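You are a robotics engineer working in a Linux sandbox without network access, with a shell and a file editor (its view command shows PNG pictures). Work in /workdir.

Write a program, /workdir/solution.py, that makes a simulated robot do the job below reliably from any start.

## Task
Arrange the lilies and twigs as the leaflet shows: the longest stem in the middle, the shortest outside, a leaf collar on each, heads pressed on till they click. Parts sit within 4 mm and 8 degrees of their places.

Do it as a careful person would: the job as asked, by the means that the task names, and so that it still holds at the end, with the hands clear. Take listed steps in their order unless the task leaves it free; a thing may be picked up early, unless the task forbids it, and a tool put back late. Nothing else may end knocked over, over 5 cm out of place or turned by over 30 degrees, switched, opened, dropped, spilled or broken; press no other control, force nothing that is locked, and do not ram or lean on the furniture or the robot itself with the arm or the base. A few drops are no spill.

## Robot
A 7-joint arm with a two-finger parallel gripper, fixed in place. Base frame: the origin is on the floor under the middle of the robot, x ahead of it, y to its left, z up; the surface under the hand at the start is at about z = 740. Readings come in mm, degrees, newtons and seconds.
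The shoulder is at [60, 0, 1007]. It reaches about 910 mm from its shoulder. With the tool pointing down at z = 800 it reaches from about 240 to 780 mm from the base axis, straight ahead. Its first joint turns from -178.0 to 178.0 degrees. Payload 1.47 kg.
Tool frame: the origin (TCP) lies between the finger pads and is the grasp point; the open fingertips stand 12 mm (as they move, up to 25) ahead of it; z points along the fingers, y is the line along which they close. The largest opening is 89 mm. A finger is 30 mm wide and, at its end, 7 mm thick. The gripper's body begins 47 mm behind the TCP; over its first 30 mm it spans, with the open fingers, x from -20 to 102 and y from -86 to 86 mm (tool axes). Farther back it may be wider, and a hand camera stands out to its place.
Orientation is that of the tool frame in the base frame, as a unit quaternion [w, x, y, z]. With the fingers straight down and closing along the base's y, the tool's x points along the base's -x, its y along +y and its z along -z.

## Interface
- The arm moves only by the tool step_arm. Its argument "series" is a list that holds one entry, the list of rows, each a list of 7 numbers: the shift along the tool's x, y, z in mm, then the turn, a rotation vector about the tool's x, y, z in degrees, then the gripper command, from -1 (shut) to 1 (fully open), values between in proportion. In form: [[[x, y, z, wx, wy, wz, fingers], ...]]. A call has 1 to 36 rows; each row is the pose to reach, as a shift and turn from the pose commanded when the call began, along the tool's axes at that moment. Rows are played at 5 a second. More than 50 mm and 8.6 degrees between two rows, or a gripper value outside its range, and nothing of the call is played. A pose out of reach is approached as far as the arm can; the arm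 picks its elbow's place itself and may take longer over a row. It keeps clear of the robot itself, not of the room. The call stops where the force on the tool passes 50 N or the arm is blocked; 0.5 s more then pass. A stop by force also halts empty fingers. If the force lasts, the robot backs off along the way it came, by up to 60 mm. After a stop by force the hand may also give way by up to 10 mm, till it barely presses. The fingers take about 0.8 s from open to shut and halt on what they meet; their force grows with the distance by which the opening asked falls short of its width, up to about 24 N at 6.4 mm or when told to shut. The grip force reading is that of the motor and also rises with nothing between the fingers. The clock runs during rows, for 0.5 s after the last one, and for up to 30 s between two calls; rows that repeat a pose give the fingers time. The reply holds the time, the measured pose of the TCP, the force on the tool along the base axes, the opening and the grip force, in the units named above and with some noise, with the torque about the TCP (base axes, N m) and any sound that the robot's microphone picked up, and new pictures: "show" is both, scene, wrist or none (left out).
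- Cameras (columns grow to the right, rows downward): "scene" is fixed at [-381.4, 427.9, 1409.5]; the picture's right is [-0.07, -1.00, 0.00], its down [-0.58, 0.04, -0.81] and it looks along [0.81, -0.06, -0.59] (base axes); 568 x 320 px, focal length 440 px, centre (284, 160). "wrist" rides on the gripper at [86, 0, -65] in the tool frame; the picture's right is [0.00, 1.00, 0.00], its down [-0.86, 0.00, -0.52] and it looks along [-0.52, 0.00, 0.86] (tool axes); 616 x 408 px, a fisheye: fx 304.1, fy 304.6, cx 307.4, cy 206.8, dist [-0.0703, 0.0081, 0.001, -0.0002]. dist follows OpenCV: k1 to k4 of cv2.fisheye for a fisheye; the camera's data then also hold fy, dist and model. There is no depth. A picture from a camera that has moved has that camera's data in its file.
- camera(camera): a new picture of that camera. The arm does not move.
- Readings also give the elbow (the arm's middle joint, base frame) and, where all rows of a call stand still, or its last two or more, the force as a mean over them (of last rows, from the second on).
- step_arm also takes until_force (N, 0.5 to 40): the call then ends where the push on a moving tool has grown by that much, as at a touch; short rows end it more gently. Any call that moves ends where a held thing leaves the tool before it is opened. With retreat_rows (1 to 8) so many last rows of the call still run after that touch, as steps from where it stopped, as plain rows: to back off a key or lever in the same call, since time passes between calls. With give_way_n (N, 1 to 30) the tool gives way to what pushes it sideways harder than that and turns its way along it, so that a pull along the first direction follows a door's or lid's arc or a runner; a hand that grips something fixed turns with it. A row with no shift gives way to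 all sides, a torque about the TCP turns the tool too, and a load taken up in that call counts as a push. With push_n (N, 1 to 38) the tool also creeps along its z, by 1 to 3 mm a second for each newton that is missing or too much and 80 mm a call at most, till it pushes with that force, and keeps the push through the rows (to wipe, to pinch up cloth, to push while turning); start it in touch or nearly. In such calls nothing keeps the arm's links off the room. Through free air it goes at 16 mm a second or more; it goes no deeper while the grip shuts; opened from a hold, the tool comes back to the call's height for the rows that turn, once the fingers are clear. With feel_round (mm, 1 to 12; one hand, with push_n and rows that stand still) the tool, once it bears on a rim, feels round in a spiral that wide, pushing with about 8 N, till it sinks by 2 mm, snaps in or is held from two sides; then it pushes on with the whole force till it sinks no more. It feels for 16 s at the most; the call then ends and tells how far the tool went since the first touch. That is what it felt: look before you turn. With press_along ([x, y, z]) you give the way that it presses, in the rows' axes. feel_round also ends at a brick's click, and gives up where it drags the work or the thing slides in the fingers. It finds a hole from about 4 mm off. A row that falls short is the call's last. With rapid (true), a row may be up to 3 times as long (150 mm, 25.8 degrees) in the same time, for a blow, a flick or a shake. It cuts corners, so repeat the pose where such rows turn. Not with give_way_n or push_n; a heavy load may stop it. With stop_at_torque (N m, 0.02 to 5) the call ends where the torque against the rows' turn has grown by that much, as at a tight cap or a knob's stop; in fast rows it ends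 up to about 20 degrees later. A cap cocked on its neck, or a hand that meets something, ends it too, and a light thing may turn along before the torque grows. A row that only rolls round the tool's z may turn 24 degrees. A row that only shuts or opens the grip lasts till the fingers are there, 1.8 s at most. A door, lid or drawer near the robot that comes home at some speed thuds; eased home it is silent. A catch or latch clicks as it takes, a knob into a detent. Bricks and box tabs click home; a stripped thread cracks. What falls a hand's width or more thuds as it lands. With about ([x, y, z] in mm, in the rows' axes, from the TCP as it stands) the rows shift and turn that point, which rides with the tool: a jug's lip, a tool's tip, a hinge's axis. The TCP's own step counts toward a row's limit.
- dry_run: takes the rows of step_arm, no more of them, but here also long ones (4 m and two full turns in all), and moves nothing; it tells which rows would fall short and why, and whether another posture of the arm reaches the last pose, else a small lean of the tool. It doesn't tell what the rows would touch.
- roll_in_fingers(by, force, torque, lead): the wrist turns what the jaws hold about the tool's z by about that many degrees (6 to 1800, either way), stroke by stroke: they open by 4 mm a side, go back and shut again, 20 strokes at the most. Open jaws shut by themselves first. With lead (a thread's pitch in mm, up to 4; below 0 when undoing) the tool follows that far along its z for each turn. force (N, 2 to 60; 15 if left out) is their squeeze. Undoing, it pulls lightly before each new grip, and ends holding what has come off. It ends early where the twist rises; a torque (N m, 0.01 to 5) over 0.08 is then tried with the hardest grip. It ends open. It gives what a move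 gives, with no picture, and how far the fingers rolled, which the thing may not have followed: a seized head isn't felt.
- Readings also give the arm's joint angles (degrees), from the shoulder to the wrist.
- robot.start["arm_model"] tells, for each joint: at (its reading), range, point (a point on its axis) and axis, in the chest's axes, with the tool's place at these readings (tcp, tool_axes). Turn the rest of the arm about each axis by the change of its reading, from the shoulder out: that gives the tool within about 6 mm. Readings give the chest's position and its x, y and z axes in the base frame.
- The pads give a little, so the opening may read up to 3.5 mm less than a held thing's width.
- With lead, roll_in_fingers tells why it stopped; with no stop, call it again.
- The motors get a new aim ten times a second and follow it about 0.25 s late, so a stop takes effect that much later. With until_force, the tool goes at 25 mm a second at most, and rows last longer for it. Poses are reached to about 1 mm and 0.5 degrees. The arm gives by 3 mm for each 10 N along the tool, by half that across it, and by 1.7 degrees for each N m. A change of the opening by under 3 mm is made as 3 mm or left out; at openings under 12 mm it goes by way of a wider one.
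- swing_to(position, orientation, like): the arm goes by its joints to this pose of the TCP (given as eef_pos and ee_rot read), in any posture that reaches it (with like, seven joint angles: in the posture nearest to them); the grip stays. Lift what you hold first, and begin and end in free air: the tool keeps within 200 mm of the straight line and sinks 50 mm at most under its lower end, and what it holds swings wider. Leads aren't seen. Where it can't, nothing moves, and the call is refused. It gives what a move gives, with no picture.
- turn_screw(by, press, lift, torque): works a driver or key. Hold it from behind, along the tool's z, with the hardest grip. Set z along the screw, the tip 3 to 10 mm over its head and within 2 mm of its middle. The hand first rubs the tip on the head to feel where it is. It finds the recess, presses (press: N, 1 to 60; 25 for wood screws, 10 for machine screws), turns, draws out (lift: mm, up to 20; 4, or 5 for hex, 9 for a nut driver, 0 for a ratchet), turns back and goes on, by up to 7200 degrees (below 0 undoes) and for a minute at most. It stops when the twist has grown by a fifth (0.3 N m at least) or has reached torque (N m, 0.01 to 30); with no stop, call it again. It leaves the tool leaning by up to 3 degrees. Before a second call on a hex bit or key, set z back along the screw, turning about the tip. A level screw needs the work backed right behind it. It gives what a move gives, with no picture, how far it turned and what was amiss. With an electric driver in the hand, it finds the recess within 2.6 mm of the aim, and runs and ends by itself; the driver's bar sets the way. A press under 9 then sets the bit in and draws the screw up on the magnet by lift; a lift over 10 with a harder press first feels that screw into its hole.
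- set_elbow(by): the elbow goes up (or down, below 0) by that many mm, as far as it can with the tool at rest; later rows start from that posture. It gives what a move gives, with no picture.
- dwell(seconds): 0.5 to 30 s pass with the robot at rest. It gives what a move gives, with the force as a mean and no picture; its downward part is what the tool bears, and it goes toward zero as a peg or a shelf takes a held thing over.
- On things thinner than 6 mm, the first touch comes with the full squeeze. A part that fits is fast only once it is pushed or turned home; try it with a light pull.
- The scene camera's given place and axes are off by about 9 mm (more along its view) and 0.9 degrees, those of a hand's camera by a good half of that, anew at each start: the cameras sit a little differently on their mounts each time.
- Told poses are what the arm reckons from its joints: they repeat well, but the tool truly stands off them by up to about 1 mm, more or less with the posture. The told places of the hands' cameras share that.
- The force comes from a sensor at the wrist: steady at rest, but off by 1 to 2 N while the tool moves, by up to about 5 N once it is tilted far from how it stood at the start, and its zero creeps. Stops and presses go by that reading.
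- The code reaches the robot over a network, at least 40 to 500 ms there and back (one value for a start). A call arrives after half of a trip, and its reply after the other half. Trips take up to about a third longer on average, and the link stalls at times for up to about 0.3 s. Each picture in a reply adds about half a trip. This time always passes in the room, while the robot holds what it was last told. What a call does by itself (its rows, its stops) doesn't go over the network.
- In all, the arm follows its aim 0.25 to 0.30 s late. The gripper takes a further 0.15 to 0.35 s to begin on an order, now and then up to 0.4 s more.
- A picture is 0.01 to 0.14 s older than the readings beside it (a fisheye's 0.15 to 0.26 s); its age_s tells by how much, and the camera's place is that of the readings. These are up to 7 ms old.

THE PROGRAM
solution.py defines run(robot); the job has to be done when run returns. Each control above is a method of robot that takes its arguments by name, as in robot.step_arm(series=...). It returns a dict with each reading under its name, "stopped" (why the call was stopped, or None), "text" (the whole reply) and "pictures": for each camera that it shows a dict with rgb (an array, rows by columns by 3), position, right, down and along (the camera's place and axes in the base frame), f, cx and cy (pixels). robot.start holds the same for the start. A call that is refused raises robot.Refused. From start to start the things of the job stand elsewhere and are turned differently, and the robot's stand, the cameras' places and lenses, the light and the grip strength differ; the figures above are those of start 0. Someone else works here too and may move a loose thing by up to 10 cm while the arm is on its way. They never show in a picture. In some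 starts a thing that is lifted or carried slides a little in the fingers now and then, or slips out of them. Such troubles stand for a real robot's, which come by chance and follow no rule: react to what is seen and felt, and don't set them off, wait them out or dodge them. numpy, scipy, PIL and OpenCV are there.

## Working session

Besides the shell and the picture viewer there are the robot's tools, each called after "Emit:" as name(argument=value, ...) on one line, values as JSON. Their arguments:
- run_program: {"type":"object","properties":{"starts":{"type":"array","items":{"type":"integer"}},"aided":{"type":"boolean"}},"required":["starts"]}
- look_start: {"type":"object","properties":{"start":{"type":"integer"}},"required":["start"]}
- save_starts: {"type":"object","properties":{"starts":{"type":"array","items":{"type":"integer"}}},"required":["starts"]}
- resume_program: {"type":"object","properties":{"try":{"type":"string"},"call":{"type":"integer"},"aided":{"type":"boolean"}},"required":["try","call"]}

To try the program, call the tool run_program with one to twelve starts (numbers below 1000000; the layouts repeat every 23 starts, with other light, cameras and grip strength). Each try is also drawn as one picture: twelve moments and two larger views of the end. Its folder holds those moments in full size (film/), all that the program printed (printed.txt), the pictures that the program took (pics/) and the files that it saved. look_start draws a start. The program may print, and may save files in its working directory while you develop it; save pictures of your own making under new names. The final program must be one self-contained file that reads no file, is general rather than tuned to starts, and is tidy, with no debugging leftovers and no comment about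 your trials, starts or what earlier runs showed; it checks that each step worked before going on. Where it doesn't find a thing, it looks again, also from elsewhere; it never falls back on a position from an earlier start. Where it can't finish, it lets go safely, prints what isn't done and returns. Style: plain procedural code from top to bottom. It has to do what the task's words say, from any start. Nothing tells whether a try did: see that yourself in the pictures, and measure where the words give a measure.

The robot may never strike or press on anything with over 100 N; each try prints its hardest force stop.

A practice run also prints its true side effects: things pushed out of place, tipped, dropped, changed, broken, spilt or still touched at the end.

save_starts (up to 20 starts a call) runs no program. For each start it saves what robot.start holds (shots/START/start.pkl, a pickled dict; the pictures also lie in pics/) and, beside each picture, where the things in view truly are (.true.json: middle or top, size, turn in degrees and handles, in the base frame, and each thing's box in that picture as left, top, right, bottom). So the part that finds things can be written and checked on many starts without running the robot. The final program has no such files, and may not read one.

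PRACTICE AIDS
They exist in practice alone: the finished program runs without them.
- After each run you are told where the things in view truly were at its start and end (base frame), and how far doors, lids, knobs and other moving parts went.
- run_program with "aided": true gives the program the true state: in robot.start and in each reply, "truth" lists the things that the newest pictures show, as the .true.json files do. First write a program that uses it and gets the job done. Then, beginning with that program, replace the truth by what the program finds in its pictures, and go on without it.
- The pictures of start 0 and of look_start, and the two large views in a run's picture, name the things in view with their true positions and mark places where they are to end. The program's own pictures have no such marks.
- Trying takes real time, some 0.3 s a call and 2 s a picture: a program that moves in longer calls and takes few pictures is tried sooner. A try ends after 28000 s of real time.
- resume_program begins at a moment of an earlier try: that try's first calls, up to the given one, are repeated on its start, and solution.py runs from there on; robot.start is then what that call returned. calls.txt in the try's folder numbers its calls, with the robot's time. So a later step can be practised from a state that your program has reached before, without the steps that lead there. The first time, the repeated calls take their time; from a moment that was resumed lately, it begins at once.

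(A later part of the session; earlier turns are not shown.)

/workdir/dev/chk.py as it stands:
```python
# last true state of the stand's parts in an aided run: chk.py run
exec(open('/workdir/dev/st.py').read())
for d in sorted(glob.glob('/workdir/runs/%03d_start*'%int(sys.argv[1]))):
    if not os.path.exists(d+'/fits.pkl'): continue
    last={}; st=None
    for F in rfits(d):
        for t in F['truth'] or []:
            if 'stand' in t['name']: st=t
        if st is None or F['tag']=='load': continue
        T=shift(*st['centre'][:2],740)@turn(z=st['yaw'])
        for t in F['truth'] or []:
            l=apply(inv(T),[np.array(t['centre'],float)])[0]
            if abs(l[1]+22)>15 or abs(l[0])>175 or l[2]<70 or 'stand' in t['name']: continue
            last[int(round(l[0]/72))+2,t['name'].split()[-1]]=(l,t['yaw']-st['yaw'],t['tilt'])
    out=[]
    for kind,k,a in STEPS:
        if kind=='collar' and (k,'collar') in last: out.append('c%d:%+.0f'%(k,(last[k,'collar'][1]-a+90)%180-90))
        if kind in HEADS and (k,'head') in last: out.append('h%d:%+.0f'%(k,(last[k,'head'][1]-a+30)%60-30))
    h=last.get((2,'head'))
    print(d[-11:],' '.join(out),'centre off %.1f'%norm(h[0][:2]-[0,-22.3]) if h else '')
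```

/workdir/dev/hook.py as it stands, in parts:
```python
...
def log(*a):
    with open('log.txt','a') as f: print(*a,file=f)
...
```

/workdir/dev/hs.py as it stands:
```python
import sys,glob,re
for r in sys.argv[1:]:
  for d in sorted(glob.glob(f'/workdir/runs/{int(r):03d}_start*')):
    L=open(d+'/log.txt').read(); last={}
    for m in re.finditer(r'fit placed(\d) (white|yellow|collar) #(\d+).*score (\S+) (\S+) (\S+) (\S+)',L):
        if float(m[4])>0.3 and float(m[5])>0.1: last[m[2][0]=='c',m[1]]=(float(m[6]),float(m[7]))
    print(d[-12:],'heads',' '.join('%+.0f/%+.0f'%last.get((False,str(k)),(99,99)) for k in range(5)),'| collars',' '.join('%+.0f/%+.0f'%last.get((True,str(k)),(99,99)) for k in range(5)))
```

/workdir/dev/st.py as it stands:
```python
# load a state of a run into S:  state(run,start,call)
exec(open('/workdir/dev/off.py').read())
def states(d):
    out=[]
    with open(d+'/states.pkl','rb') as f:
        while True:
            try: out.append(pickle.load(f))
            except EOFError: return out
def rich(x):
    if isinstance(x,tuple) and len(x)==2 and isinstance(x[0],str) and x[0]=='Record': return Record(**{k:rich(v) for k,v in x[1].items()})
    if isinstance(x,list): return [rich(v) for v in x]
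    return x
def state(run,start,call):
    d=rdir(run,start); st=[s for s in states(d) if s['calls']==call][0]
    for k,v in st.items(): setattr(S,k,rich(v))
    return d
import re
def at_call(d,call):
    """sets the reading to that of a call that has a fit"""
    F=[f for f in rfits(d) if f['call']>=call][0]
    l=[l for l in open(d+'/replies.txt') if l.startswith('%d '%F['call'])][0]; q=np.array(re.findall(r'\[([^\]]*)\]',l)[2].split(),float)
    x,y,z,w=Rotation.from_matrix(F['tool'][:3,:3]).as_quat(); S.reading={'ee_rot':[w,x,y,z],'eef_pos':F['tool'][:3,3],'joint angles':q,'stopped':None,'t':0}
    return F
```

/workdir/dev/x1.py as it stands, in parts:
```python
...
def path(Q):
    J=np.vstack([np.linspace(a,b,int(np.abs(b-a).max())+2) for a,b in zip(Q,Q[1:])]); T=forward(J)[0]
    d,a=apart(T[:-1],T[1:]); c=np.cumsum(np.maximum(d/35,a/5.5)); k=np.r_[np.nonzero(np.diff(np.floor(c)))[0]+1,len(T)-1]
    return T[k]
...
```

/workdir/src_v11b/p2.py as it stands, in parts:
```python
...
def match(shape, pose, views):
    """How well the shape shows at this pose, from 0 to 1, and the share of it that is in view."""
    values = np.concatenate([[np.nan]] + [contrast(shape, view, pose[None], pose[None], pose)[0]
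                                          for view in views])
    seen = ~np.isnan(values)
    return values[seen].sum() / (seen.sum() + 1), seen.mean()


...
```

```bash
cd /workdir; python dev/chk.py 37; python dev/hs.py 37; for s in 205 186 188 189 190 191; do echo $s; grep -n -e TROUBLE -e "^tries" -e "swing not free" -e refused -e thud runs/037_start$s/log.txt | cut -c1-200; done
```

```text
37_start186  
37_start188  
37_start189  
37_start190  
37_start191  
37_start205  
037_start186 heads +0/+3 -1/+1 +1/+1 -1/-1 -0/+1 | collars -1/+4 -1/+2 +0/+0 -0/-2 -0/+1
037_start188 heads +1/-2 +0/+1 +2/+4 +1/-1 +2/-2 | collars +1/-2 +0/+1 +1/-0 +1/+2 -0/+0
037_start189 heads +1/-2 -0/+1 +1/-14 -1/-0 -0/-2 | collars +0/-1 -0/-1 -1/-2 -1/+1 -0/-1
037_start190 heads +2/+0 +2/+0 +3/+0 +0/-0 +2/+1 | collars +2/-1 +1/+1 +1/-0 +1/-1 +3/+2
037_start191 heads +2/+2 +2/-1 +1/-1 +0/-0 +2/-1 | collars +0/+0 +0/-1 +0/+1 -0/-1 +0/+2
037_start205 heads +0/-3 -0/+0 +2/+2 +0/+1 +1/-2 | collars +2/-2 +1/+1 +0/+0 +0/+0 +3/+3
205
150:TROUBLE the white head has been moved 
162:TROUBLE the white head has been moved 
362:swing not free [ 52.7 -17.9 -49.1 134.3 -25.5  41.8  18.8] [ 50.4 -17.4 -46.9 134.5 -24.4  41.4  18. ]
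447:TROUBLE the head did not click 
456:TROUBLE the white head does not go in 
472:TROUBLE the head did not click 
508:tries [1, 1, 1, 1, 1, 4, 1, 1, 1, 1, 1, 1, 1, 3, 1, 1, 1, 1, 5, 1]
186
401:TROUBLE the yellow head has been moved 
449:TROUBLE the white head slipped out of the fingers 
492:tries [2, 1, 1, 1, 1, 1, 1, 1, 1, 1, 1, 1, 3, 3, 1, 1, 2, 1, 3, 1]
188
2:  refused [ -1.7 -44.  -15.7 124.4 -10.3  91.3 -75.6] [-30.4 -43.3  -8.2 127.4  -4.7  87.9 -42.8] it found no way there; nothing moved
3:  refused [ -1.7 -44.  -15.7 124.4 -10.3  91.3 -75.6] [-59.5 -42.6  -0.5 130.3   1.   84.3 -10. ] it found no way there; nothing moved
410:tries [3, 1, 1, 1, 1, 1, 1, 1, 1, 1, 1, 1, 1, 1, 1, 1, 1, 1, 1, 1]
189
2:  refused [  4.1 -50.1 -18.  122.5 -16.2  96.7 -74.3] [-27.8 -46.4  -9.2 126.5  -7.5  90.5 -42.3] it found no way there; nothing moved
3:  refused [  4.1 -50.1 -18.  122.5 -16.2  96.7 -74.3] [-59.5 -42.7  -0.5 130.4   1.1  84.4 -10. ] it found no way there; nothing moved
260:  call 346 stopped in row 14: the held thing left the tool; the commanded pose is now the measured one ['heard: thud']
261:TROUBLE the leaf collar slipped out of the fingers 
426:tries [1, 1, 1, 1, 1, 1, 1, 1, 1, 1, 1, 1, 2, 1, 1, 1, 1, 2, 1, 1]
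190
144:TROUBLE the medium stem slipped out of the fingers 
162:TROUBLE the medium stem has been moved 
183:TROUBLE the medium stem is not where it was 
207:TROUBLE the medium stem is not where it was 
231:TROUBLE the medium stem is not where it was 
425:  call 618 stopped in row 10: the held thing left the tool; the commanded pose is now the measured one ['heard: thud']
426:TROUBLE the yellow head slipped out of the fingers 
507:tries [3, 1, 1, 1, 1, 1, 6, 1, 1, 1, 1, 1, 1, 1, 1, 1, 2, 1, 1, 1]
191
2:  refused [-17.8 -46.6  -9.7 127.4  -7.1  90.  -39.9] [-48.2 -44.4  -0.4 131.4   0.9  85.1  -8.6] it found no way there; nothing moved
354:TROUBLE the yellow head cannot be taken as it lies 
378:swing not free [-39.2 -11.8  74.1 124.5  20.1  40.4  -9.7] [-66.6  11.3 106.6 124.8 -16.   39.6  15.9]
457:tries [4, 1, 1, 1, 1, 1, 1, 1, 1, 1, 1, 1, 1, 1, 1, 1, 3, 2, 2, 1]
```

```bash
cd /workdir && cat dev/chk.py; cat src/p1.py | sed -n 1,140p
```

```text
# last true state of the stand's parts in an aided run: chk.py run
exec(open('/workdir/dev/st.py').read())
for d in sorted(glob.glob('/workdir/runs/%03d_start*'%int(sys.argv[1]))):
    if not os.path.exists(d+'/fits.pkl'): continue
    last={}; st=None
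    for F in rfits(d):
        for t in F['truth'] or []:
            if 'stand' in t['name']: st=t
        if st is None or F['tag']=='load': continue
        T=shift(*st['centre'][:2],740)@turn(z=st['yaw'])
        for t in F['truth'] or []:
            l=apply(inv(T),[np.array(t['centre'],float)])[0]
            if abs(l[1]+22)>15 or abs(l[0])>175 or l[2]<70 or 'stand' in t['name']: continue
            last[int(round(l[0]/72))+2,t['name'].split()[-1]]=(l,t['yaw']-st['yaw'],t['tilt'])
    out=[]
    for kind,k,a in STEPS:
        if kind=='collar' and (k,'collar') in last: out.append('c%d:%+.0f'%(k,(last[k,'collar'][1]-a+90)%180-90))
        if kind in HEADS and (k,'head') in last: out.append('h%d:%+.0f'%(k,(last[k,'head'][1]-a+30)%60-30))
    h=last.get((2,'head'))
    print(d[-11:],' '.join(out),'centre off %.1f'%norm(h[0][:2]-[0,-22.3]) if h else '')
"""Arranges silk lilies and willow twigs in their stand, in the order of the leaflet.

Lengths are in mm and angles in degrees. A pose is a 4 x 4 matrix, in the base frame unless
said otherwise. A part's origin is the middle of its foot and its z runs along its axis.
"""
from contextlib import suppress
from functools import cache
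from itertools import product

import cv2
import numpy as np
from numpy.linalg import inv, norm
from scipy.optimize import least_squares
from scipy.signal import find_peaks
from scipy.spatial import cKDTree
from scipy.spatial.transform import Rotation


class Record:
    """A bundle of named values."""

    def __init__(self, **values):
        vars(self).update(values)


def changed(record, **values):
    return Record(**{**vars(record), **values})


class Trouble(Exception):
    """A step did not work out and has to be begun again from a fresh look."""


S = Record()    # what is known of the robot and the table; filled in by run()


# ---------------------------------------------------------------- geometry

UP = np.array([0.0, 0.0, 1.0])


def unit(v):
    return v / (norm(v, axis=-1, keepdims=True) + 1e-9)


def vectors(x, y, z):
    return np.stack(np.broadcast_arrays(x, y, z), -1).astype(float)


def pose_of(position, axes=np.eye(3)):
    position, axes = np.asarray(position, float), np.asarray(axes, float)
    pose = np.zeros(np.broadcast_shapes(position.shape[:-1], axes.shape[:-2]) + (4, 4))
    pose[..., :3, :3], pose[..., :3, 3], pose[..., 3, 3] = axes, position, 1
    return pose


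def shift(x=0, y=0, z=0):
    return pose_of(vectors(x, y, z))


def turn(x=0, y=0, z=0):
    """The rotation by this rotation vector."""
    vector = vectors(x, y, z)
    axes = Rotation.from_rotvec(vector.reshape(-1, 3), degrees=True).as_matrix()
    return pose_of(np.zeros(3), axes.reshape(vector.shape[:-1] + (3, 3)))


def hand_axes(heading, tilt):
    """The tool pointing down, its camera toward the heading, its fingers tilted that way."""
    return turn(z=heading) @ turn(y=np.negative(tilt)) @ turn(x=180)


def rotation_vector(pose):
    return Rotation.from_matrix(pose[..., :3, :3]).as_rotvec(degrees=True)


def apply(pose, points):
    """Points (n, 3) carried by one pose or by a stack of poses."""
    return np.asarray(points) @ np.swapaxes(pose[..., :3, :3], -1, -2) + pose[..., None, :3, 3]


def point_of(pose, x=0, y=0, z=0):
    return pose[..., :3, :3] @ np.array([x, y, z], float) + pose[..., :3, 3]


def between(a, b, shares):
    """Poses on the straight way from a to b."""
    way = inv(a) @ b
    shares = np.asarray(shares, float)[:, None]
    return a @ pose_of(shares * way[:3, 3]) @ turn(*(shares * rotation_vector(way)).T)


def apart(a, b):
    """The distance and the angle between two poses."""
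    way = inv(a) @ b
    return norm(way[..., :3, 3], axis=-1), norm(rotation_vector(way), axis=-1)


def angle_between(a, b):
    return np.degrees(np.arctan2(norm(np.cross(a, b)), a @ b))


def bearing(v):
    return np.degrees(np.arctan2(v[..., 1], v[..., 0]))


def cos(angle):
    return np.cos(np.radians(angle))


def sin(angle):
    return np.sin(np.radians(angle))


def combinations(*values):
    """Every combination of the values, as one flat array for each argument."""
    return [a.ravel() for a in np.meshgrid(*values, indexing="ij")]


def ramp(value, zero, one):
    return np.clip((value - zero) / (one - zero), 0, 1)


# ---------------------------------------------------------------- the parts and the fixtures

TABLE, GREEN, PLANT, WHITE, YELLOW, BRASS, WOOD, BARK, THING, LIGHT = range(10)    # colour classes

STEM_LENGTH = {"long": 150, "medium": 125, "short": 100}
TWIG_LENGTH = 209.5
BUD_HEIGHTS = np.array([71, 91, 107, 122, 140, 156, 172, 190, 206])
BUD_ANGLES = 137.5 * np.arange(9)
SOCKET_DEPTH, RACK_DEPTH = 27.5, 30
COLLAR_DROP = 52      # a collar rests this far under the top of its stem
HEAD_DEPTH = 12.5     # a head has clicked when the stem is this deep in it
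HEAD_HEIGHT = 61.5

# The sockets in the stand's frame: x and y of the mouth, then the lean toward x and toward y.
SOCKET_TABLE = [(-132, -22.3, -10, 0), (-66, -22.3, -5, 0), (0, -22.3, 0, 0), (66, -22.3, 5, 0),
                (132, -22.3, 10, 0), (-103, 30.3, -7, 7), (-35, 30.3, -3, 7), (35, 30.3, 3, 7),
                (103, 30.3, 7, 7)]
```

```bash
cd /workdir && sed -n 425,508p runs/037_start205/log.txt | cut -c1-170
```

```text
  fit placed3 medium #617 p205 d [ 0.1  0.2  0.   0.6  1.  -0. ] score 0.87 0.18 
engage [-1.5  0. ] False height 2.5 of 12.5 [-1.0, -0.2, -0.4]
press True False height 0.7 [0.7, -1.5, 11.7]
  call 621 None ['heard: snap']
press True True height -0.9 [1.4, -1.6, 15.9]
  fit placed3 yellow #626 p207 d [ 1.   0.3  0.8 -0.7  0.5 -0.2] score 0.78 0.89 0.79 -0.54 
=== step 18 [('white', 2, 0)] call 626 t 1675 real 1231
plan white [465.1 503.8 753.6] n 1 (array([ 61.5,  56. , -65. ,   0. ,   0. ]), '96+17', array([ 60.9,  54.6, -15.5,  55.6,  10.6,  74.1, 161.9]))
  fit part white #634 p209 d [-3.5  2.9  0.2  3.3  3.5  1.9] score 0.77 
plan white [464.6 503.3 755.5] n 1 (array([ 61.5,  56. , -75. ,   0. ,   0. ]), '115+16', array([ 60.8,  47.2, -14.8,  69.6,  13.4,  63.2, 158.9]))
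  fit part white #637 p210 d [-0.3  0.3  0.1  0.3  0.1 -0.8] score 0.76 
plan white [464.6 503.3 755.8] n 1 (array([ 61.5,  56. , -75. ,   0. ,   0. ]), '111+16', array([ 61.2,  47.2, -15. ,  69.6,  12.7,  63.2, 159.9]))
gap 56.1 56 [-0.3 -0.1 -0.2 -0.   0.2 -0.1]
  fit load white #648 p212 d [ 6.1  0.2 -0.7 -1.9  5.2  0.8] score 0.44 0.49 
  fit placed2 long #648 p212 d [ 0.  -0.   0.  -0.3  0.5 -0. ] score 0.86 0.10 
  fit load white #651 p214 d [ 0.4 -0.1  0.   0.1 -0.2  0.1] score 0.48 0.52 
  fit placed2 long #651 p214 d [-0.2  0.4 -0.  -0.4  0.7 -0. ] score 0.82 0.13 
engage [-1.5  0. ] False height 12.8 of 12.5 [-1.3, -0.1, -0.8]
engage [-3.1  0. ] False height 5.2 of 12.5 [-1.2, -0.7, 0.0]
press True False height 2.5 [0.5, -0.7, 13.4]
press True False height -0.9 [3.5, -0.8, 14.8]
press True False height -4.4 [6.6, -2.3, 15.4]
TROUBLE the head did not click 
=== step 18 [('white', 2, 0)] call 661 t 1769 real 1284
  fit load white #667 p216 d [ 1.1 -0.5  4.3 -0.7 -3.  -0.2] score 0.46 0.49 
  fit placed2 long #667 p216 d [ 0.4  0.2  0.   0.5 -2.  -0. ] score 0.89 0.13 
  fit load white #672 p218 d [ 0.5 -0.3  0.1  0.6 -3.3 -0.3] score 0.50 0.50 
  fit placed2 long #672 p218 d [ 0.9  0.9  0.1  0.5 -2.4 -0. ] score 0.87 0.17 
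  fit load white #674 p220 d [ 0.  -0.2 -0.   0.4 -1.4 -0. ] score 0.52 0.50 
  fit placed2 long #674 p220 d [-0.   0.2 -0.   0.2  0.   0. ] score 0.88 0.17 
engage [-2.2  0. ] True height -4.9 of 12.5 [-1.4, 0.1, 2.0]
TROUBLE the white head does not go in 
=== step 18 [('white', 2, 0)] call 677 t 1819 real 1315
  fit load white #683 p222 d [ 1.   0.2 -0.2 -0.1 -1.6  0.2] score 0.49 0.48 
  fit placed2 long #683 p222 d [ 0.6  0.4  0.   1.3 -3.1  0. ] score 0.82 0.07 
  fit load white #686 p224 d [ 0.3  0.1 -0.1 -0.1  0.  -0. ] score 0.47 0.45 
  fit placed2 long #686 p224 d [ 0.5  0.6 -0.   1.4 -3.1  0. ] score 0.79 0.09 
  fit load white #688 p226 d [ 0.1  0.  -0.1  0.1 -1.   0. ] score 0.47 0.46 
  fit placed2 long #688 p226 d [ 0.2 -0.1 -0.  -0.1 -0.   0. ] score 0.80 0.09 
engage [-2.2  0. ] False height 14.0 of 12.5 [-1.2, -0.3, 0.0]
engage [-3.8  0. ] False height 14.0 of 12.5 [-1.0, 0.0, -0.4]
engage [-0.6  0. ] False height -3.0 of 12.5 [-1.5, -0.7, 2.1]
press True False height -5.7 [-2.8, -1.7, 16.9]
press True False height -6.8 [-3.4, -1.7, 23.1]
press True False height -7.3 [-3.8, -1.8, 28.3]
press True False height -8.0 [-4.2, -2.1, 33.0]
press True False height -9.3 [-4.5, -2.7, 40.8]
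TROUBLE the head did not click 
=== step 18 [('white', 2, 0)] call 703 t 1884 real 1366
  fit load white #710 p228 d [-10.   -0.1  -1.3   0.5 -16.4  -2.4] score 0.53 0.73 
=== step 18 [('white', 2, 0)] call 715 t 1916 real 1386
plan white [641.1   0.1 757.2] n 1 (array([ 61.5,  56. , -55. ,   0. ,   0. ]), '21+13', array([ -0. ,  11.4,   0. , 132.1,   0.3,  18.2,  -0.2]))
  fit part white #719 p230 d [ 1.8 -3.  -0.1 -0.3  0.1 -2.7] score 0.79 
plan white [640.4   1.6 754.2] n 1 (array([ 61.5,  56. , -55. ,   0. ,   0. ]), '28+13', array([ -3.4,  11.8,   3. , 132.2,   6.8,  18. ,  -5.8]))
  fit part white #722 p231 d [-0.2  0.2  0.1 -0.1  0.  -0.5] score 0.79 
plan white [640.4   1.5 754.6] n 1 (array([ 61.5,  56. , -55. ,   0. ,   0. ]), '23+13', array([ -3.4,  11.8,   2.9, 132. ,   8.3,  18.2,  -7.1]))
gap 56.1 56 [ 0.4  0.4  0.3 -0.2  0.  -0. ]
  fit load white #733 p233 d [ 0.1 -0.6 -1.  -0.2  0.7 -0.1] score 0.51 0.51 
  fit placed2 long #733 p233 d [ 0.1 -0.1  0.  -2.   2.5  0. ] score 0.87 0.16 
  fit load white #736 p235 d [ 0.4 -0.1  0.1  0.1  0.  -0.1] score 0.52 0.51 
  fit stand stand #736 p235 d [0. 0. 0. 0. 0. 0.] score 0.11 0.11 0.11 1.13 
  fit placed2 long #736 p235 d [ 0.4  0.8  0.   0.3 -0.2  0. ] score 0.88 0.20 
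engage [-1.5  0. ] False height 2.4 of 12.5 [-1.1, -0.2, 0.9]
  call 739 None ['heard: snap']
press True True height 0.4 [-1.2, -0.8, 14.8]
upright [-0.  -0.5  0. ]
  fit stand stand #745 p237 d [ 0.6 -0.3  0.   0.   0.  -0.1] score 0.19 0.19 0.89 
  fit placed2 white #745 p237 d [ 0.4 -0.   0.3 -0.2  0.1 -0.1] score 0.43 0.77 0.28 -0.00 
=== step 19 [] call 745 t 1983 real 1426
  fit placed5 twig #752 p241 d [-0.   0.5  0.   0.2 -0.1 -0. ] score 0.61 0.98 
  fit placed6 twig #752 p241 d [ 0.1 -0.6  0.   0.7 -0.6  0. ] score 0.61 0.97 
  fit placed7 twig #752 p241 d [ 0.2 -1.1  0.   0.6  0.1  0. ] score 0.62 0.94 
  fit placed8 twig #752 p241 d [-0.3 -0.5  0.  -1.4 -0.4  0. ] score 0.65 0.91 
  fit placed0 collar #752 p241 d [-0.1 -0.9  2.   1.6  0.3 -0.9] score 0.87 0.18 1.80 -1.89 
  fit placed4 collar #752 p241 d [ 1.3  0.3  2.8 -0.8  0.4  2.3] score 0.88 0.14 2.57 3.17 
  fit placed1 collar #752 p241 d [ 1.1 -0.1  0.9  0.1  0.7  0. ] score 0.88 0.25 0.55 0.60 
  fit placed3 collar #752 p241 d [ 0.4  0.6  0.2 -0.3  0.4  0.4] score 0.91 0.26 0.24 0.22 
  fit placed2 collar #752 p241 d [-0.9 -0.6  0.7  0.4 -0.6 -0.2] score 0.93 0.19 0.09 0.20 
  fit placed0 white #752 p241 d [ 0.6 -0.  -0.2 -0.3  0.4 -0.7] score 0.71 0.63 0.24 -2.83 
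  fit placed4 white #752 p241 d [ -0.9  -1.3   0.2   0.8  -0.3 -14.1] score 0.75 0.55 1.07 -2.18 
  fit placed1 yellow #752 p241 d [-1.7  0.7 -0.2 -0.7 -0.8  1.5] score 0.73 0.37 -0.30 0.28 
  fit placed3 yellow #752 p241 d [-1.4 -0.9 -0.8  0.5 -0.7  1.3] score 0.72 0.38 0.03 0.80 
  fit placed2 white #752 p241 d [-0.1 -0.5  1.6  0.3 -0.   1.9] score 0.56 0.56 1.91 1.90 
tries [1, 1, 1, 1, 1, 4, 1, 1, 1, 1, 1, 1, 1, 3, 1, 1, 1, 1, 5, 1]
```

```bash
cd /workdir && sed -n 136,262p runs/037_start190/log.txt | grep -v "placed[5-8]" | cut -c1-150; tail -45 runs/037_start189/log.txt | head -30 | cut -c1-170
```

```text
=== step 6 [('medium', 3, 0)] call 213 t 592 real 476
plan medium [134.9 584.4 808.5] n 1 (array([97.,  6.,  0.,  0.,  0.]), '10+5', array([82.7, 24.6, -0. , 89.1,  0.1, 66.5, -7.4]))
  fit part medium #216 p79 d [ 0.4 -1.6  0.  -0.7  0.  -0. ] score 0.80 
plan medium [135.3 583.6 808.5] n 1 (array([97.,  6.,  0.,  0.,  0.]), '11+5', array([82.7, 25.4, -0. , 87.8, -0. , 67.7, -7.3]))
  fit part medium #219 p80 d [ 0.4 -0.3 -0.  -0.2 -0.1 -0. ] score 0.78 
plan medium [135.5 583.5 808.5] n 1 (array([97.,  6.,  0.,  0.,  0.]), '10+5', array([82.7, 25.6, -0. , 87.5, -0.1, 68. , -7.2]))
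gap 6.0 6 [ 0.4 -0.   0.3  0.1  0.2  0.3]
  call 224 stopped in row 7: the held thing left the tool; the commanded pose is now the measured one []
TROUBLE the medium stem slipped out of the fingers 
=== step 6 [('medium', 3, 0)] call 224 t 621 real 495
  found medium True [269.4 540.2 811. ] 0.35 [ 0. -0.  1.]
  found short True [257.4 546.2 811. ] 0.41 [-0.  0.  1.]
  found long True [281.4 522.2 811. ] 0.15 [0. 0. 1.]
  found medium False [269.4 531.2 780. ] 0.19 [ 0.6 -0.8  0. ]
  found medium False [242.4 546.2 780. ] 0.27 [-0.9  0.2 -0.3]
  found medium False [275.4 507.2 744. ] 0.21 [-0.5  0.8  0.3]
plan medium [264.5 543.4 808.6] n 1 (array([97.,  6.,  0.,  0.,  0.]), '10+5', array([68.3, 23. ,  0. , 91.6,  2.1, 65.7,  7.4]))
gone medium [264.5 543.4 808.6]
  found short True [272.5 533.4 811. ] 0.16 [ 0. -0.  1.]
  found long True [266.5 545.4 811. ] 0.03 [0. 0. 1.]
  found medium False [233.5 473.4 744. ] 0.28 [0.3 0.9 0.3]
  found medium False [263.5 533.4 780. ] 0.34 [ 0.3 -0.9 -0.2]
  found medium False [290.5 437.4 744. ] 0.35 [ 0.4 -0.9 -0.2]
  found medium False [257.5 518.4 780. ] 0.25 [-0.3 -0.8 -0.4]
  found medium False [272.5 482.4 744. ] 0.30 [ 0.4 -0.9  0. ]
  found medium False [251.5 500.4 780. ] 0.27 [ 0.2  1.  -0. ]
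TROUBLE the medium stem has been moved 
=== step 6 [('medium', 3, 0)] call 232 t 649 real 525
  found short True [269.5 539.4 811. ] 0.22 [ 0. -0.  1.]
  found short True [287.5 527.4 811. ] 0.26 [0.1 0.1 1. ]
  found medium False [266.5 536.4 780. ] 0.33 [-0.8  0.6  0.2]
  found medium False [257.5 524.4 780. ] 0.43 [-0.2 -1.  -0.2]
  found short True [271.5 541.4 811. ] 0.28 [-0.  0.  1.]
  found medium False [268.5 523.4 780. ] 0.24 [-0.4  0.9  0.3]
  found medium False [271.5 499.4 744. ] 0.20 [-0.4  0.9  0.3]
untwist [ 15.5  -0.6  55.5 103.3  17.   64.3 -53.6] [ 50.3 -44.    0.5 131.2  -0.9  84.9   8.9]
  found short True [275. 539. 811.] 0.38 [ 0. -0.  1.]
  found long True [263. 545. 811.] 0.50 [0.1 0.  1. ]
  found medium True [287. 533. 811.] 0.38 [-0.   0.1  1. ]
  found medium False [272. 539. 780.] 0.34 [ 0.9 -0.3 -0.1]
  found medium False [287. 533. 780.] 0.34 [ 0.9 -0.3 -0.1]
  found medium False [260. 545. 780.] 0.34 [ 0.9 -0.3 -0.1]
  found medium False [362. 509. 780.] 0.44 [ 0.9 -0.3 -0.2]
plan medium [318.  524.4 791.8] n 4 (array([ 91.,   6., 100.,   0.,   0.]), '61+82', array([ 59.9,  16.5,   0.4, 116.9,   3.7,  33. ,  79.1]))
  fit part medium #268 p102 d [ 2.4 -1.   2.5 -3.1 -0.  -0. ] score 0.05 
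  found short True [273.  539.4 811. ] 0.22 [0.  0.1 1. ]
  found short True [291.  524.4 811. ] 0.16 [0.  0.1 1. ]
TROUBLE the medium stem is not where it was 
=== step 6 [('medium', 3, 0)] call 268 t 771 real 602
  found short True [269.  541.4 811. ] 0.32 [ 0.1 -0.1  1. ]
  found long True [275.  529.4 811. ] 0.40 [-0. -0.  1.]
  found medium False [269.  529.4 780. ] 0.23 [-0.6  0.8 -0.2]
  found medium False [260.  541.4 780. ] 0.29 [ 0.1 -1.   0.2]
  found medium False [278.  517.4 780. ] 0.21 [-0.2 -1.   0. ]
  found medium False [242.  538.4 780. ] 0.20 [1.  0.3 0. ]
  found medium False [284.  502.4 744. ] 0.31 [-0.5 -0.9 -0.2]
  found short True [271.  540.4 811. ] 0.31 [0. 0. 1.]
  found long True [259.  546.4 811. ] 0.24 [-0.  0.  1.]
  found medium False [259.  543.4 780. ] 0.23 [-1.   0.2  0. ]
  found medium False [259.  525.4 780. ] 0.18 [-0.1  0.9  0.3]
  found medium False [274.  540.4 780. ] 0.25 [-1.   0.2  0.2]
untwist [-15.9   3.8  83.8 102.5  11.8  63.6 -50.3] [ 50.3 -44.    0.5 131.2  -0.9  84.9   8.9]
  found short True [269. 542. 811.] 0.39 [0. 0. 1.]
  found short True [281. 536. 811.] 0.39 [0. 0. 1.]
  found medium False [272. 539. 780.] 0.36 [ 0.9 -0.3 -0.1]
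  found medium False [287. 533. 780.] 0.36 [ 0.9 -0.3 -0.1]
  found medium False [260. 545. 780.] 0.36 [ 0.9 -0.3 -0.1]
  found medium False [362. 509. 780.] 0.47 [ 0.9 -0.3 -0.2]
plan medium [317.7 525.  792. ] n 4 (array([ 91.,   6., 100.,   0.,   0.]), '60+82', array([ 60.6,  16.5,   0.2, 117. ,   1.7,  32.7,  80.5]))
  fit part medium #305 p120 d [ 1.2 -1.6  2.6 -3.9  0.4 -0. ] score 0.04 
  found short True [272.7 546.  811. ] 0.26 [0. 0. 1.]
TROUBLE the medium stem is not where it was 
=== step 6 [('medium', 3, 0)] call 305 t 897 real 695
  found short True [268.7 542.  811. ] 0.34 [ 0.1 -0.1  1. ]
  found long True [274.7 530.  811. ] 0.40 [-0. -0.  1.]
  found medium False [268.7 530.  780. ] 0.24 [-0.6  0.8 -0.2]
  found medium False [259.7 542.  780. ] 0.30 [ 0.1 -1.   0.2]
  found medium False [277.7 518.  780. ] 0.24 [-0.6  0.8 -0.2]
  found medium False [244.7 539.  780. ] 0.22 [-0.9 -0.3  0.2]
  found medium False [283.7 503.  744. ] 0.29 [-0.4 -0.9 -0.1]
  found short True [270.7 541.  811. ] 0.31 [0. 0. 1.]
  found medium False [258.7 541.  780. ] 0.30 [ 1.  -0.2  0.1]
  found medium False [258.7 526.  780. ] 0.20 [-0.3  0.9 -0.3]
  found medium False [273.7 541.  780. ] 0.27 [-1.   0.2  0.2]
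untwist [-17.2   6.   86.3 102.5   9.3  63.2 -48.6] [ 50.3 -44.    0.5 131.2  -0.9  84.9   8.9]
  found short True [275. 539. 811.] 0.39 [0.1 0.  1. ]
  found medium True [287. 533. 811.] 0.37 [-0.  0.  1.]
  found long True [263. 545. 811.] 0.52 [0. 0. 1.]
  found medium False [272. 539. 780.] 0.34 [ 0.9 -0.3 -0. ]
  found medium False [284. 533. 780.] 0.32 [-0.9  0.3  0. ]
  found medium False [260. 545. 780.] 0.34 [ 0.9 -0.3 -0. ]
  found medium False [356. 512. 780.] 0.43 [-0.9  0.3  0.3]
plan medium [322.2 523.7 798. ] n 3 (array([107.,   6.,  80.,   0.,   0.]), '37+15', array([  63.6,   25.7,    0.2,   94.2,    8.6,   61.3, -101.5]))
  fit part medium #341 p138 d [-4.1 -0.3 -0.1 -1.  -1.4  0. ] score 0.05 
  found medium False [283.2 511.7 744. ] 0.10 [-0.6  0.8  0. ]
TROUBLE the medium stem is not where it was 
=== step 6 [('medium', 3, 0)] call 341 t 1012 real 770
  found medium True [258.2 546.7 811. ] 0.82 [0. 0. 1.]
plan medium [258.1 546.  808.5] n 1 (array([97.,  6.,  0.,  0.,  0.]), '10+5', array([70.3, 25.9, -0. , 86.8, -0.3, 69.8, -4.6]))
  fit part medium #349 p142 d [ 0.3  0.2  0.  -0.3 -0.1 -0. ] score 0.78 
plan medium [258.3 546.5 808.5] n 1 (array([97.,  6.,  0.,  0.,  0.]), '11+5', array([70.3, 26.3, -0. , 86.1, -0.5, 70.3, -4.5]))
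  fit part medium #352 p143 d [ 0.5  0.5  0.   0.3 -0.2 -0. ] score 0.75 
plan medium [258.6 546.7 808.5] n 1 (array([97.,  6.,  0.,  0.,  0.]), '10+5', array([70.4, 25.9, -0. , 86.8, -0.5, 69.7, -4.4]))
gap 6.0 6 [ 0.3 -0.5  0.1 -0.  -0.  -0.1]
  fit load medium #362 p145 d [-0.8 -0.2  0.4 -0.6  0.7 -0. ] score 0.76 0.78 
  fit stand stand #362 p145 d [1.  0.  0.  0.  0.  0.1] score 0.26 0.26 2.00 
  fit load medium #365 p147 d [-0.  -0.   0.1 -0.  -0.  -0. ] score 0.76 0.78 
  fit stand stand #365 p147 d [ 0.1  0.1  0.   0.   0.  -0. ] score 0.25 0.25 4.00 
  socket 3 [ 0.4  0.  -0. ] 0.38 1.00
engage [-0.6  0. ] False height 0.3 of 27.5 [0.8, 0.6, 0.9]
  fit stand stand #371 p149 d [-0.5 -0.4  0.   0.   0.   0. ] score 0.24 0.24 2.00 
  fit placed3 medium #371 p149 d [-0.2 -1.4 -0.   0.7  1.7 -0. ] score 0.79 0.99 
=== step 7 [('short', 0, 0)] call 371 t 1090 real 817
plan short [ 86.5 549.  796. ] n 1 (array([72.,  6.,  0.,  0.,  0.]), '10+4', array([ 87.2,  17.9,   0. , 103.3,   0.2,  58.8,  -2.9]))
plan short [122.1 500.2 796. ] n 1 (array([72.,  6.,  0.,  0.,  0.]), '10+4', array([ 82.9,  10.3,  -0. , 113.5,   0.1,  56.8,  -7.1]))
  fit part short #375 p151 d [ 0.7 -0.9  0.  -0.8 -0.1 -0. ] score 0.79 
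plan short [ 87.2 548.9 796. ] n 1 (array([72.,  6.,  0.,  0.,  0.]), '12+4', array([ 87.2,  18.8,   0. , 101.8,  -0. ,  60.2,  -2.8]))
  fit part short #378 p152 d [-0.1 -0.3  0.  -0.3  0.1  0. ] score 0.79 
plan short [ 87.2 548.8 796. ] n 1 (array([72.,  6.,  0.,  0.,  0.]), '10+4', array([ 87.1,  19.1,   0. , 101.3,   0.1,  60.7,  -3. ]))
gap 6.0 6 [-0.7 -0.3 -0.6 -0.1 -0.   0. ]
  fit load short #385 p154 d [-0.4 -0.6  0.6 -0.3 -0.4  0. ] score 0.73 0.74 
  fit stand stand #385 p154 d [-1.2  0.1  0.   0.   0.  -0. ] score 0.21 0.21 2.00 
  fit load short #388 p156 d [-0.6 -0.1  0.7 -0.1 -0.5  0. ] score 0.75 0.76 
  fit stand stand #388 p156 d [-0.2  0.2  0.   0.   0.   0. ] score 0.22 0.22 4.00 
  socket 0 [ 0.   0.2 -0. ] 0.45 1.00
engage [-0.6  0. ] False height 1.0 of 27.5 [0.6, 0.5, 0.7]
  fit stand stand #394 p158 d [-0.2  0.1  0.   0.   0.   0.1] score 0.20 0.19 2.00 
gap 56.0 56 [ 0.6 -0.2  0.2 -0.2  0.1  0. ]
  fit load yellow #533 p189 d [ 0.4 -0.4 -1.4 -0.1  2.3 -0.5] score 0.74 0.80 
  fit stand stand #533 p189 d [-0.6  0.   0.   0.   0.  -0. ] score 0.13 0.13 0.13 0.89 
  fit placed3 medium #533 p189 d [-0.2 -0.3  0.  -1.1  0.1  0. ] score 0.92 0.24 
  fit load yellow #536 p191 d [-0.2  0.   0.1 -0.1 -0.1 -0.2] score 0.76 0.71 
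  fit stand stand #536 p191 d [-0.1  0.   0.   0.   0.  -0. ] score 0.14 0.14 0.14 2.20 
  fit placed3 medium #536 p191 d [-0.7  0.  -0.  -0.1  0.2 -0. ] score 0.87 0.24 
engage [-0.9  0. ] False height 0.5 of 12.5 [-1.0, 0.5, 1.5]
  call 539 None ['heard: snap']
press True True height -1.8 [-0.5, -1.4, 19.3]
  fit stand stand #544 p193 d [ 0.1 -0.3  0.   0.   0.  -0. ] score 0.14 0.12 0.12 1.72 
  fit placed3 yellow #544 p193 d [ 0.5 -0.4 -0.9  0.8 -0.2 -0.3] score 0.72 0.65 -0.89 -0.32 
=== step 18 [('white', 2, 0)] call 544 t 1595 real 1213
plan white [ 589.5 -334.1  752.2] n 1 (array([ 61.5,  56. , -55. ,   0. ,   1. ]), '61+8', array([-66.5,  24.5,  30.1, 116.3,  -1.2,  27.6, -43.4]))
untwist [-41.6  43.4 -37.1  65.   50.8 133.6  32.8] [-66.5  24.5  30.1 116.3  -1.2  27.6 -43.4]
  fit part white #551 p195 d [-0.8  1.   0.6 -0.5 -0.2  0.2] score 0.74 
plan white [ 589.4 -334.7  753.7] n 1 (array([ 61.5,  56. , -55. ,   0. ,   0. ]), '59+8', array([-65.7,  24.6,  29.3, 115.7,  -1.2,  28.3, -43.8]))
  fit part white #554 p196 d [-0.5  0.4  0.2  0.1 -0.4  1.7] score 0.74 
plan white [ 589.4 -334.7  754.5] n 1 (array([ 61.5,  56. , -55. ,   0. ,   0. ]), '59+8', array([-63.8,  23.7,  27.8, 117. ,  -2.4,  26.6, -42.8]))
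gap 56.0 56 [-0.5 -0.2 -0.   0.1 -0.2 -0. ]
  fit load white #563 p198 d [ 0.1 -0.3 -1.4 -0.6  0.1  0.1] score 0.49 0.48 
  fit placed2 long #563 p198 d [-0.4 -0.2  0.  -0.4 -0.5 -0. ] score 0.88 0.08 
  fit load white #566 p200 d [-0.3 -0.2 -0.3  0.1  0.7  0.1] score 0.46 0.49 
  fit placed2 long #566 p200 d [-0.3 -0.1  0.   0.3 -0.3 -0. ] score 0.90 0.10 
engage [-0.9  0. ] False height 1.4 of 12.5 [-0.9, 1.1, 2.6]
  call 569 None ['heard: snap']
press True True height -3.2 [-1.2, 0.6, 17.5]
upright [-0.3  2.2  0. ]
  fit placed2 white #575 p202 d [-0.8 -2.  -0.7  0.9 -0.4  0.3] score 0.32 0.77 -0.66 0.26 
=== step 19 [] call 575 t 1672 real 1256
```

```bash
cd /workdir && cat > dev/t40.py <<'EOF'
import re,glob,collections,numpy as np
F=[];by=collections.defaultdict(lambda:[0,0,0])
for f in sorted(glob.glob('/workdir/runs/03[1-9]_*/log.txt')+glob.glob('/workdir/runs/04*_*/log.txt')):
    style=None;cur=None
    for l in open(f):
        m=re.match(r'plan (white|yellow).*?array\(\[(.*?)\]',l)
        if m: style=tuple(float(x) for x in m[2].split(','))[1:3]
        if l.startswith('gap'): cur=style
        m=re.match(r'press (\w+) True height ([-\d.]+) \[(.*?)\]',l)
        if m: F.append(float(m[3].split(',')[2])); by[cur][0]+=1
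        if 'did not click' in l: by[cur][1]+=1; print(f[-22:],cur)
        if 'head does not go in' in l: by[cur][2]+=1
print(np.percentile(F,[0,10,50,90,99,100]),len(F))
for k in sorted(by): print(k,by[k])
EOF
python dev/t40.py; python - <<'EOF'
import cv2,numpy as np,glob,os
fs=sorted(glob.glob('/workdir/runs/037_start189/pics/*_wrist.png'),key=lambda f:int(os.path.basename(f).split('_')[0]))
print(len(fs))
ims=[cv2.imread(f) for f in fs[199:203]]
cv2.imwrite('/workdir/v/a.png',np.vstack([np.hstack(ims[:2]),np.hstack(ims[2:])]))
EOF
sed -n 567,578p runs/037_start189/replies.txt | cut -c1-150
```

```text
s/034_start125/log.txt (56.0, -75.0)
s/035_start136/log.txt (49.6, -65.0)
s/037_start205/log.txt (56.0, -75.0)
s/037_start205/log.txt (56.0, -75.0)
[10.    14.07  16.7   19.56  23.615 23.9  ] 138
(49.6, -65.0) [3, 1, 0]
(49.6, -45.0) [1, 0, 0]
(56.0, -75.0) [17, 3, 2]
(56.0, -65.0) [16, 0, 0]
(56.0, -55.0) [30, 0, 0]
(56.0, -45.0) [59, 0, 1]
(56.0, -35.0) [8, 0, 0]
(56.0, -25.0) [4, 0, 0]
207
566 1649.3 [337.2, -120.3, 1013.8] [-0.9, 0.9, 1.1] 55.2 20.3 [-11.   4.   6. 112. -22. 114. -24.] None []
567 1651.6 [342.1, -138.0, 1005.2] [-0.9, 1.0, 1.2] 55.2 20.1 [-12.   5.   5. 112. -23. 111. -26.] None []
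568 1654.7 [343.0, -137.6, 987.7] [-0.9, 1.1, 2.6] 54.9 20.3 [-12.   6.   5. 113. -23. 108. -25.] stopped in row 12: the force on the tool changed by 
569 1659.8 [344.7, -138.9, 983.1] [-1.2, 0.6, 17.5] 54.3 19.3 [-12.   7.   5. 113. -23. 108. -24.] None ['heard: snap']
570 1661.0 [344.6, -139.3, 983.2] [-0.9, 0.9, 2.4] 54.3 19.2 [-12.   7.   5. 113. -23. 108. -24.] None []
571 1663.4 [351.6, -138.3, 983.2] [-0.8, 1.9, 1.2] 54.3 19.1 [-12.   9.   5. 111. -24. 110. -24.] None []
572 1665.3 [351.8, -138.3, 982.8] [-0.7, 1.0, 1.0] 68.0 0.0 [-12.  10.   5. 111. -24. 110. -24.] None []
573 1668.7 [401.6, -120.2, 1020.9] [-1.0, 1.0, 0.8] 68.0 0.1 [ -9.  17.   6.  94. -23. 119. -25.] None []
574 1670.4 [412.6, -150.1, 1020.7] [-0.8, 1.2, 1.0] 68.0 0.0 [-11.  20.   5.  91. -26. 119. -28.] None []
575 1672.4 [390.2, -90.4, 1020.9] [-0.7, 1.1, 1.0] 68.0 0.1 [ -7.  15.   7.  97. -20. 120. -21.] None []
576 1678.4 [372.8, -148.4, 1093.4] [-0.3, 1.3, 0.8] 68.0 0.1 [-19. -37.   0. 133. -12.  71.  45.] None []
577 1680.2 [314.9, -181.1, 1094.0] [-0.4, 1.2, 0.8] 68.0 0.1 [-21. -45.  -5. 138. -14.  74.  38.] None []
```

View /workdir/v/a.png

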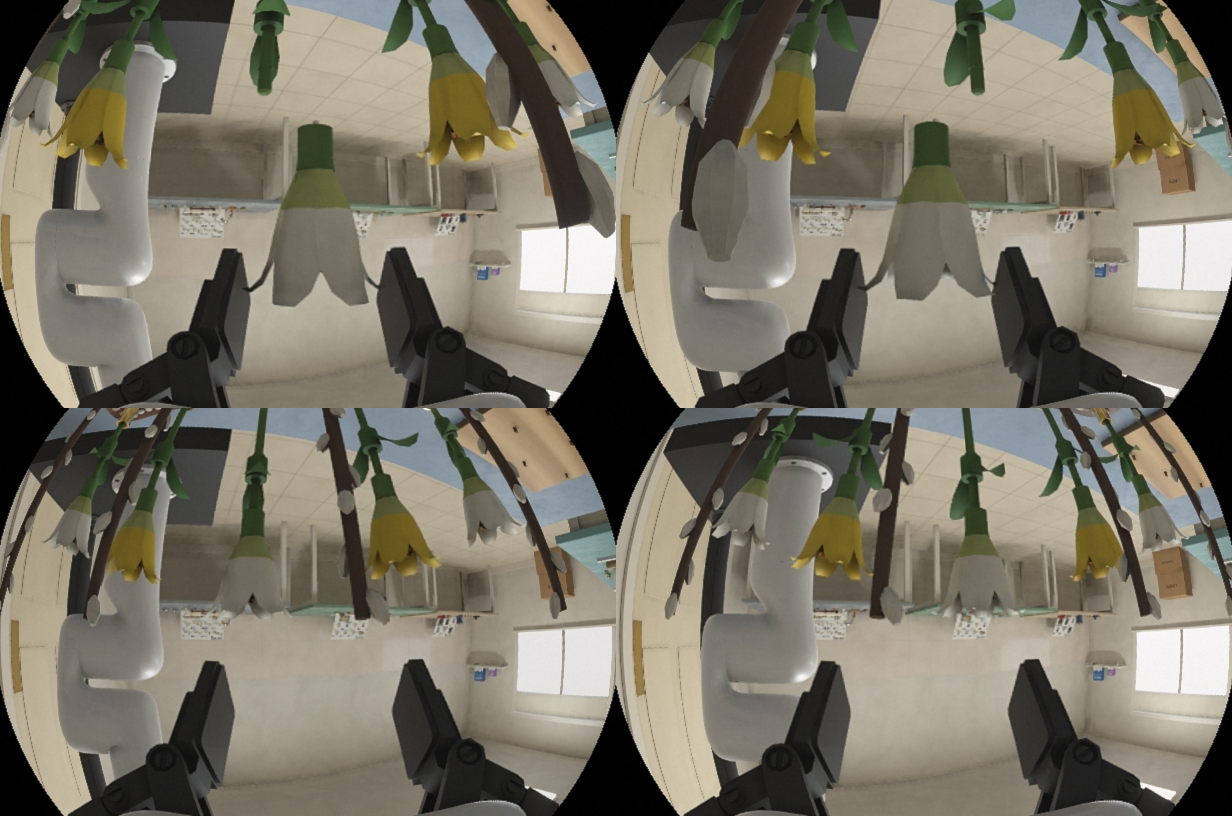

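```bash
cd /workdir && sed -n 557,567p runs/037_start189/replies.txt | cut -c1-110; cat > dev/t41.py <<'EOF'
import re,glob,numpy as np
out=[]
for d in sorted(glob.glob('/workdir/runs/03[3-9]_*')+glob.glob('/workdir/runs/04*_*')):
    try: L=open(d+'/replies.txt').read().splitlines()
    except FileNotFoundError: continue
    seg=[]
    for l in L:
        m=re.match(r'(\d+) ([\d.]+) \[(.*?)\] \[(.*?)\] ([-\d.]+) ([-\d.]+)',l)
        g,f=float(m[5]),float(m[6])
        if f>12 and 44<g<58: seg.append((int(m[1]),g,f,'changed' in l,'snap' in l))
        else:
            if len(seg)>3 and any(s[4] for s in seg):
                k=[i for i,s in enumerate(seg) if s[3]][0]
                out.append((d[-12:],seg[0][0],seg[0][1],seg[k-1][1],seg[-1][1],seg[0][2]))
            seg=[]
print(len(out))
for o in out:
    if abs(o[2]-o[4])>0.25 or 50.5<o[2]<55.7: print(o)
print(np.percentile([o[2] for o in out if o[2]>53],[0,5,50,95,100]))
EOF
python dev/t41.py
```

```text
556 1622.5 [555.1, -335.9, 775.5] [-0.7, 1.0, 1.0] 68.4 0.0 [-57.  34.  22. 113.  -6.  20. -40.] None []
557 1624.5 [555.2, -336.0, 775.2] [-0.7, 1.0, 0.9] 56.0 23.3 [-57.  34.  22. 113.  -6.  20. -40.] None []
558 1627.7 [555.0, -335.6, 830.6] [-0.7, 1.2, 0.7] 56.0 22.8 [-59.  28.  24. 113.  -4.  27. -41.] None []
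559 1634.4 [380.0, -124.3, 1290.8] [-0.7, 0.9, 1.1] 56.0 23.0 [  1.  34.  -1.  26. -61. 162. -72.] None []
560 1637.0 [381.5, -126.6, 1071.8] [-0.9, 0.5, 0.8] 56.0 22.9 [-11.  11.   7.  94. -25. 124. -28.] None []
561 1638.2 [343.4, -139.5, 1042.7] [-0.8, 0.9, 0.9] 56.0 23.0 [-13.   4.   6. 107. -25. 117. -28.] None []
562 1639.8 [354.5, -169.1, 1041.2] [-0.8, 1.0, 1.0] 56.0 23.2 [-14.   7.   5. 104. -27. 116. -31.] None []
563 1641.9 [332.6, -110.1, 1041.8] [-0.9, 1.0, 1.1] 56.0 23.3 [-11.   2.   8. 110. -22. 118. -24.] None []
564 1643.6 [344.4, -138.9, 1043.3] [-1.1, 1.0, 0.9] 56.0 23.5 [-12.   4.   6. 107. -24. 117. -29.] None []
565 1646.3 [350.3, -158.4, 1013.4] [-0.8, 0.9, 1.0] 56.0 22.9 [-14.   7.   4. 108. -25. 112. -28.] None []
566 1649.3 [337.2, -120.3, 1013.8] [-0.9, 0.9, 1.1] 55.2 20.3 [-11.   4.   6. 112. -22. 114. -24.] None []
114
('035_start136', 1318, 56.0, 54.7, 54.1, 28.0)
('035_start136', 1461, 56.0, 55.7, 48.3, 28.2)
('035_start153', 497, 55.7, 55.7, 55.3, 26.1)
('035_start154', 429, 53.3, 52.7, 49.6, 28.0)
('037_start189', 557, 56.0, 55.2, 54.3, 23.3)
[53.3 55.9 56.  56.1 56.1]
```

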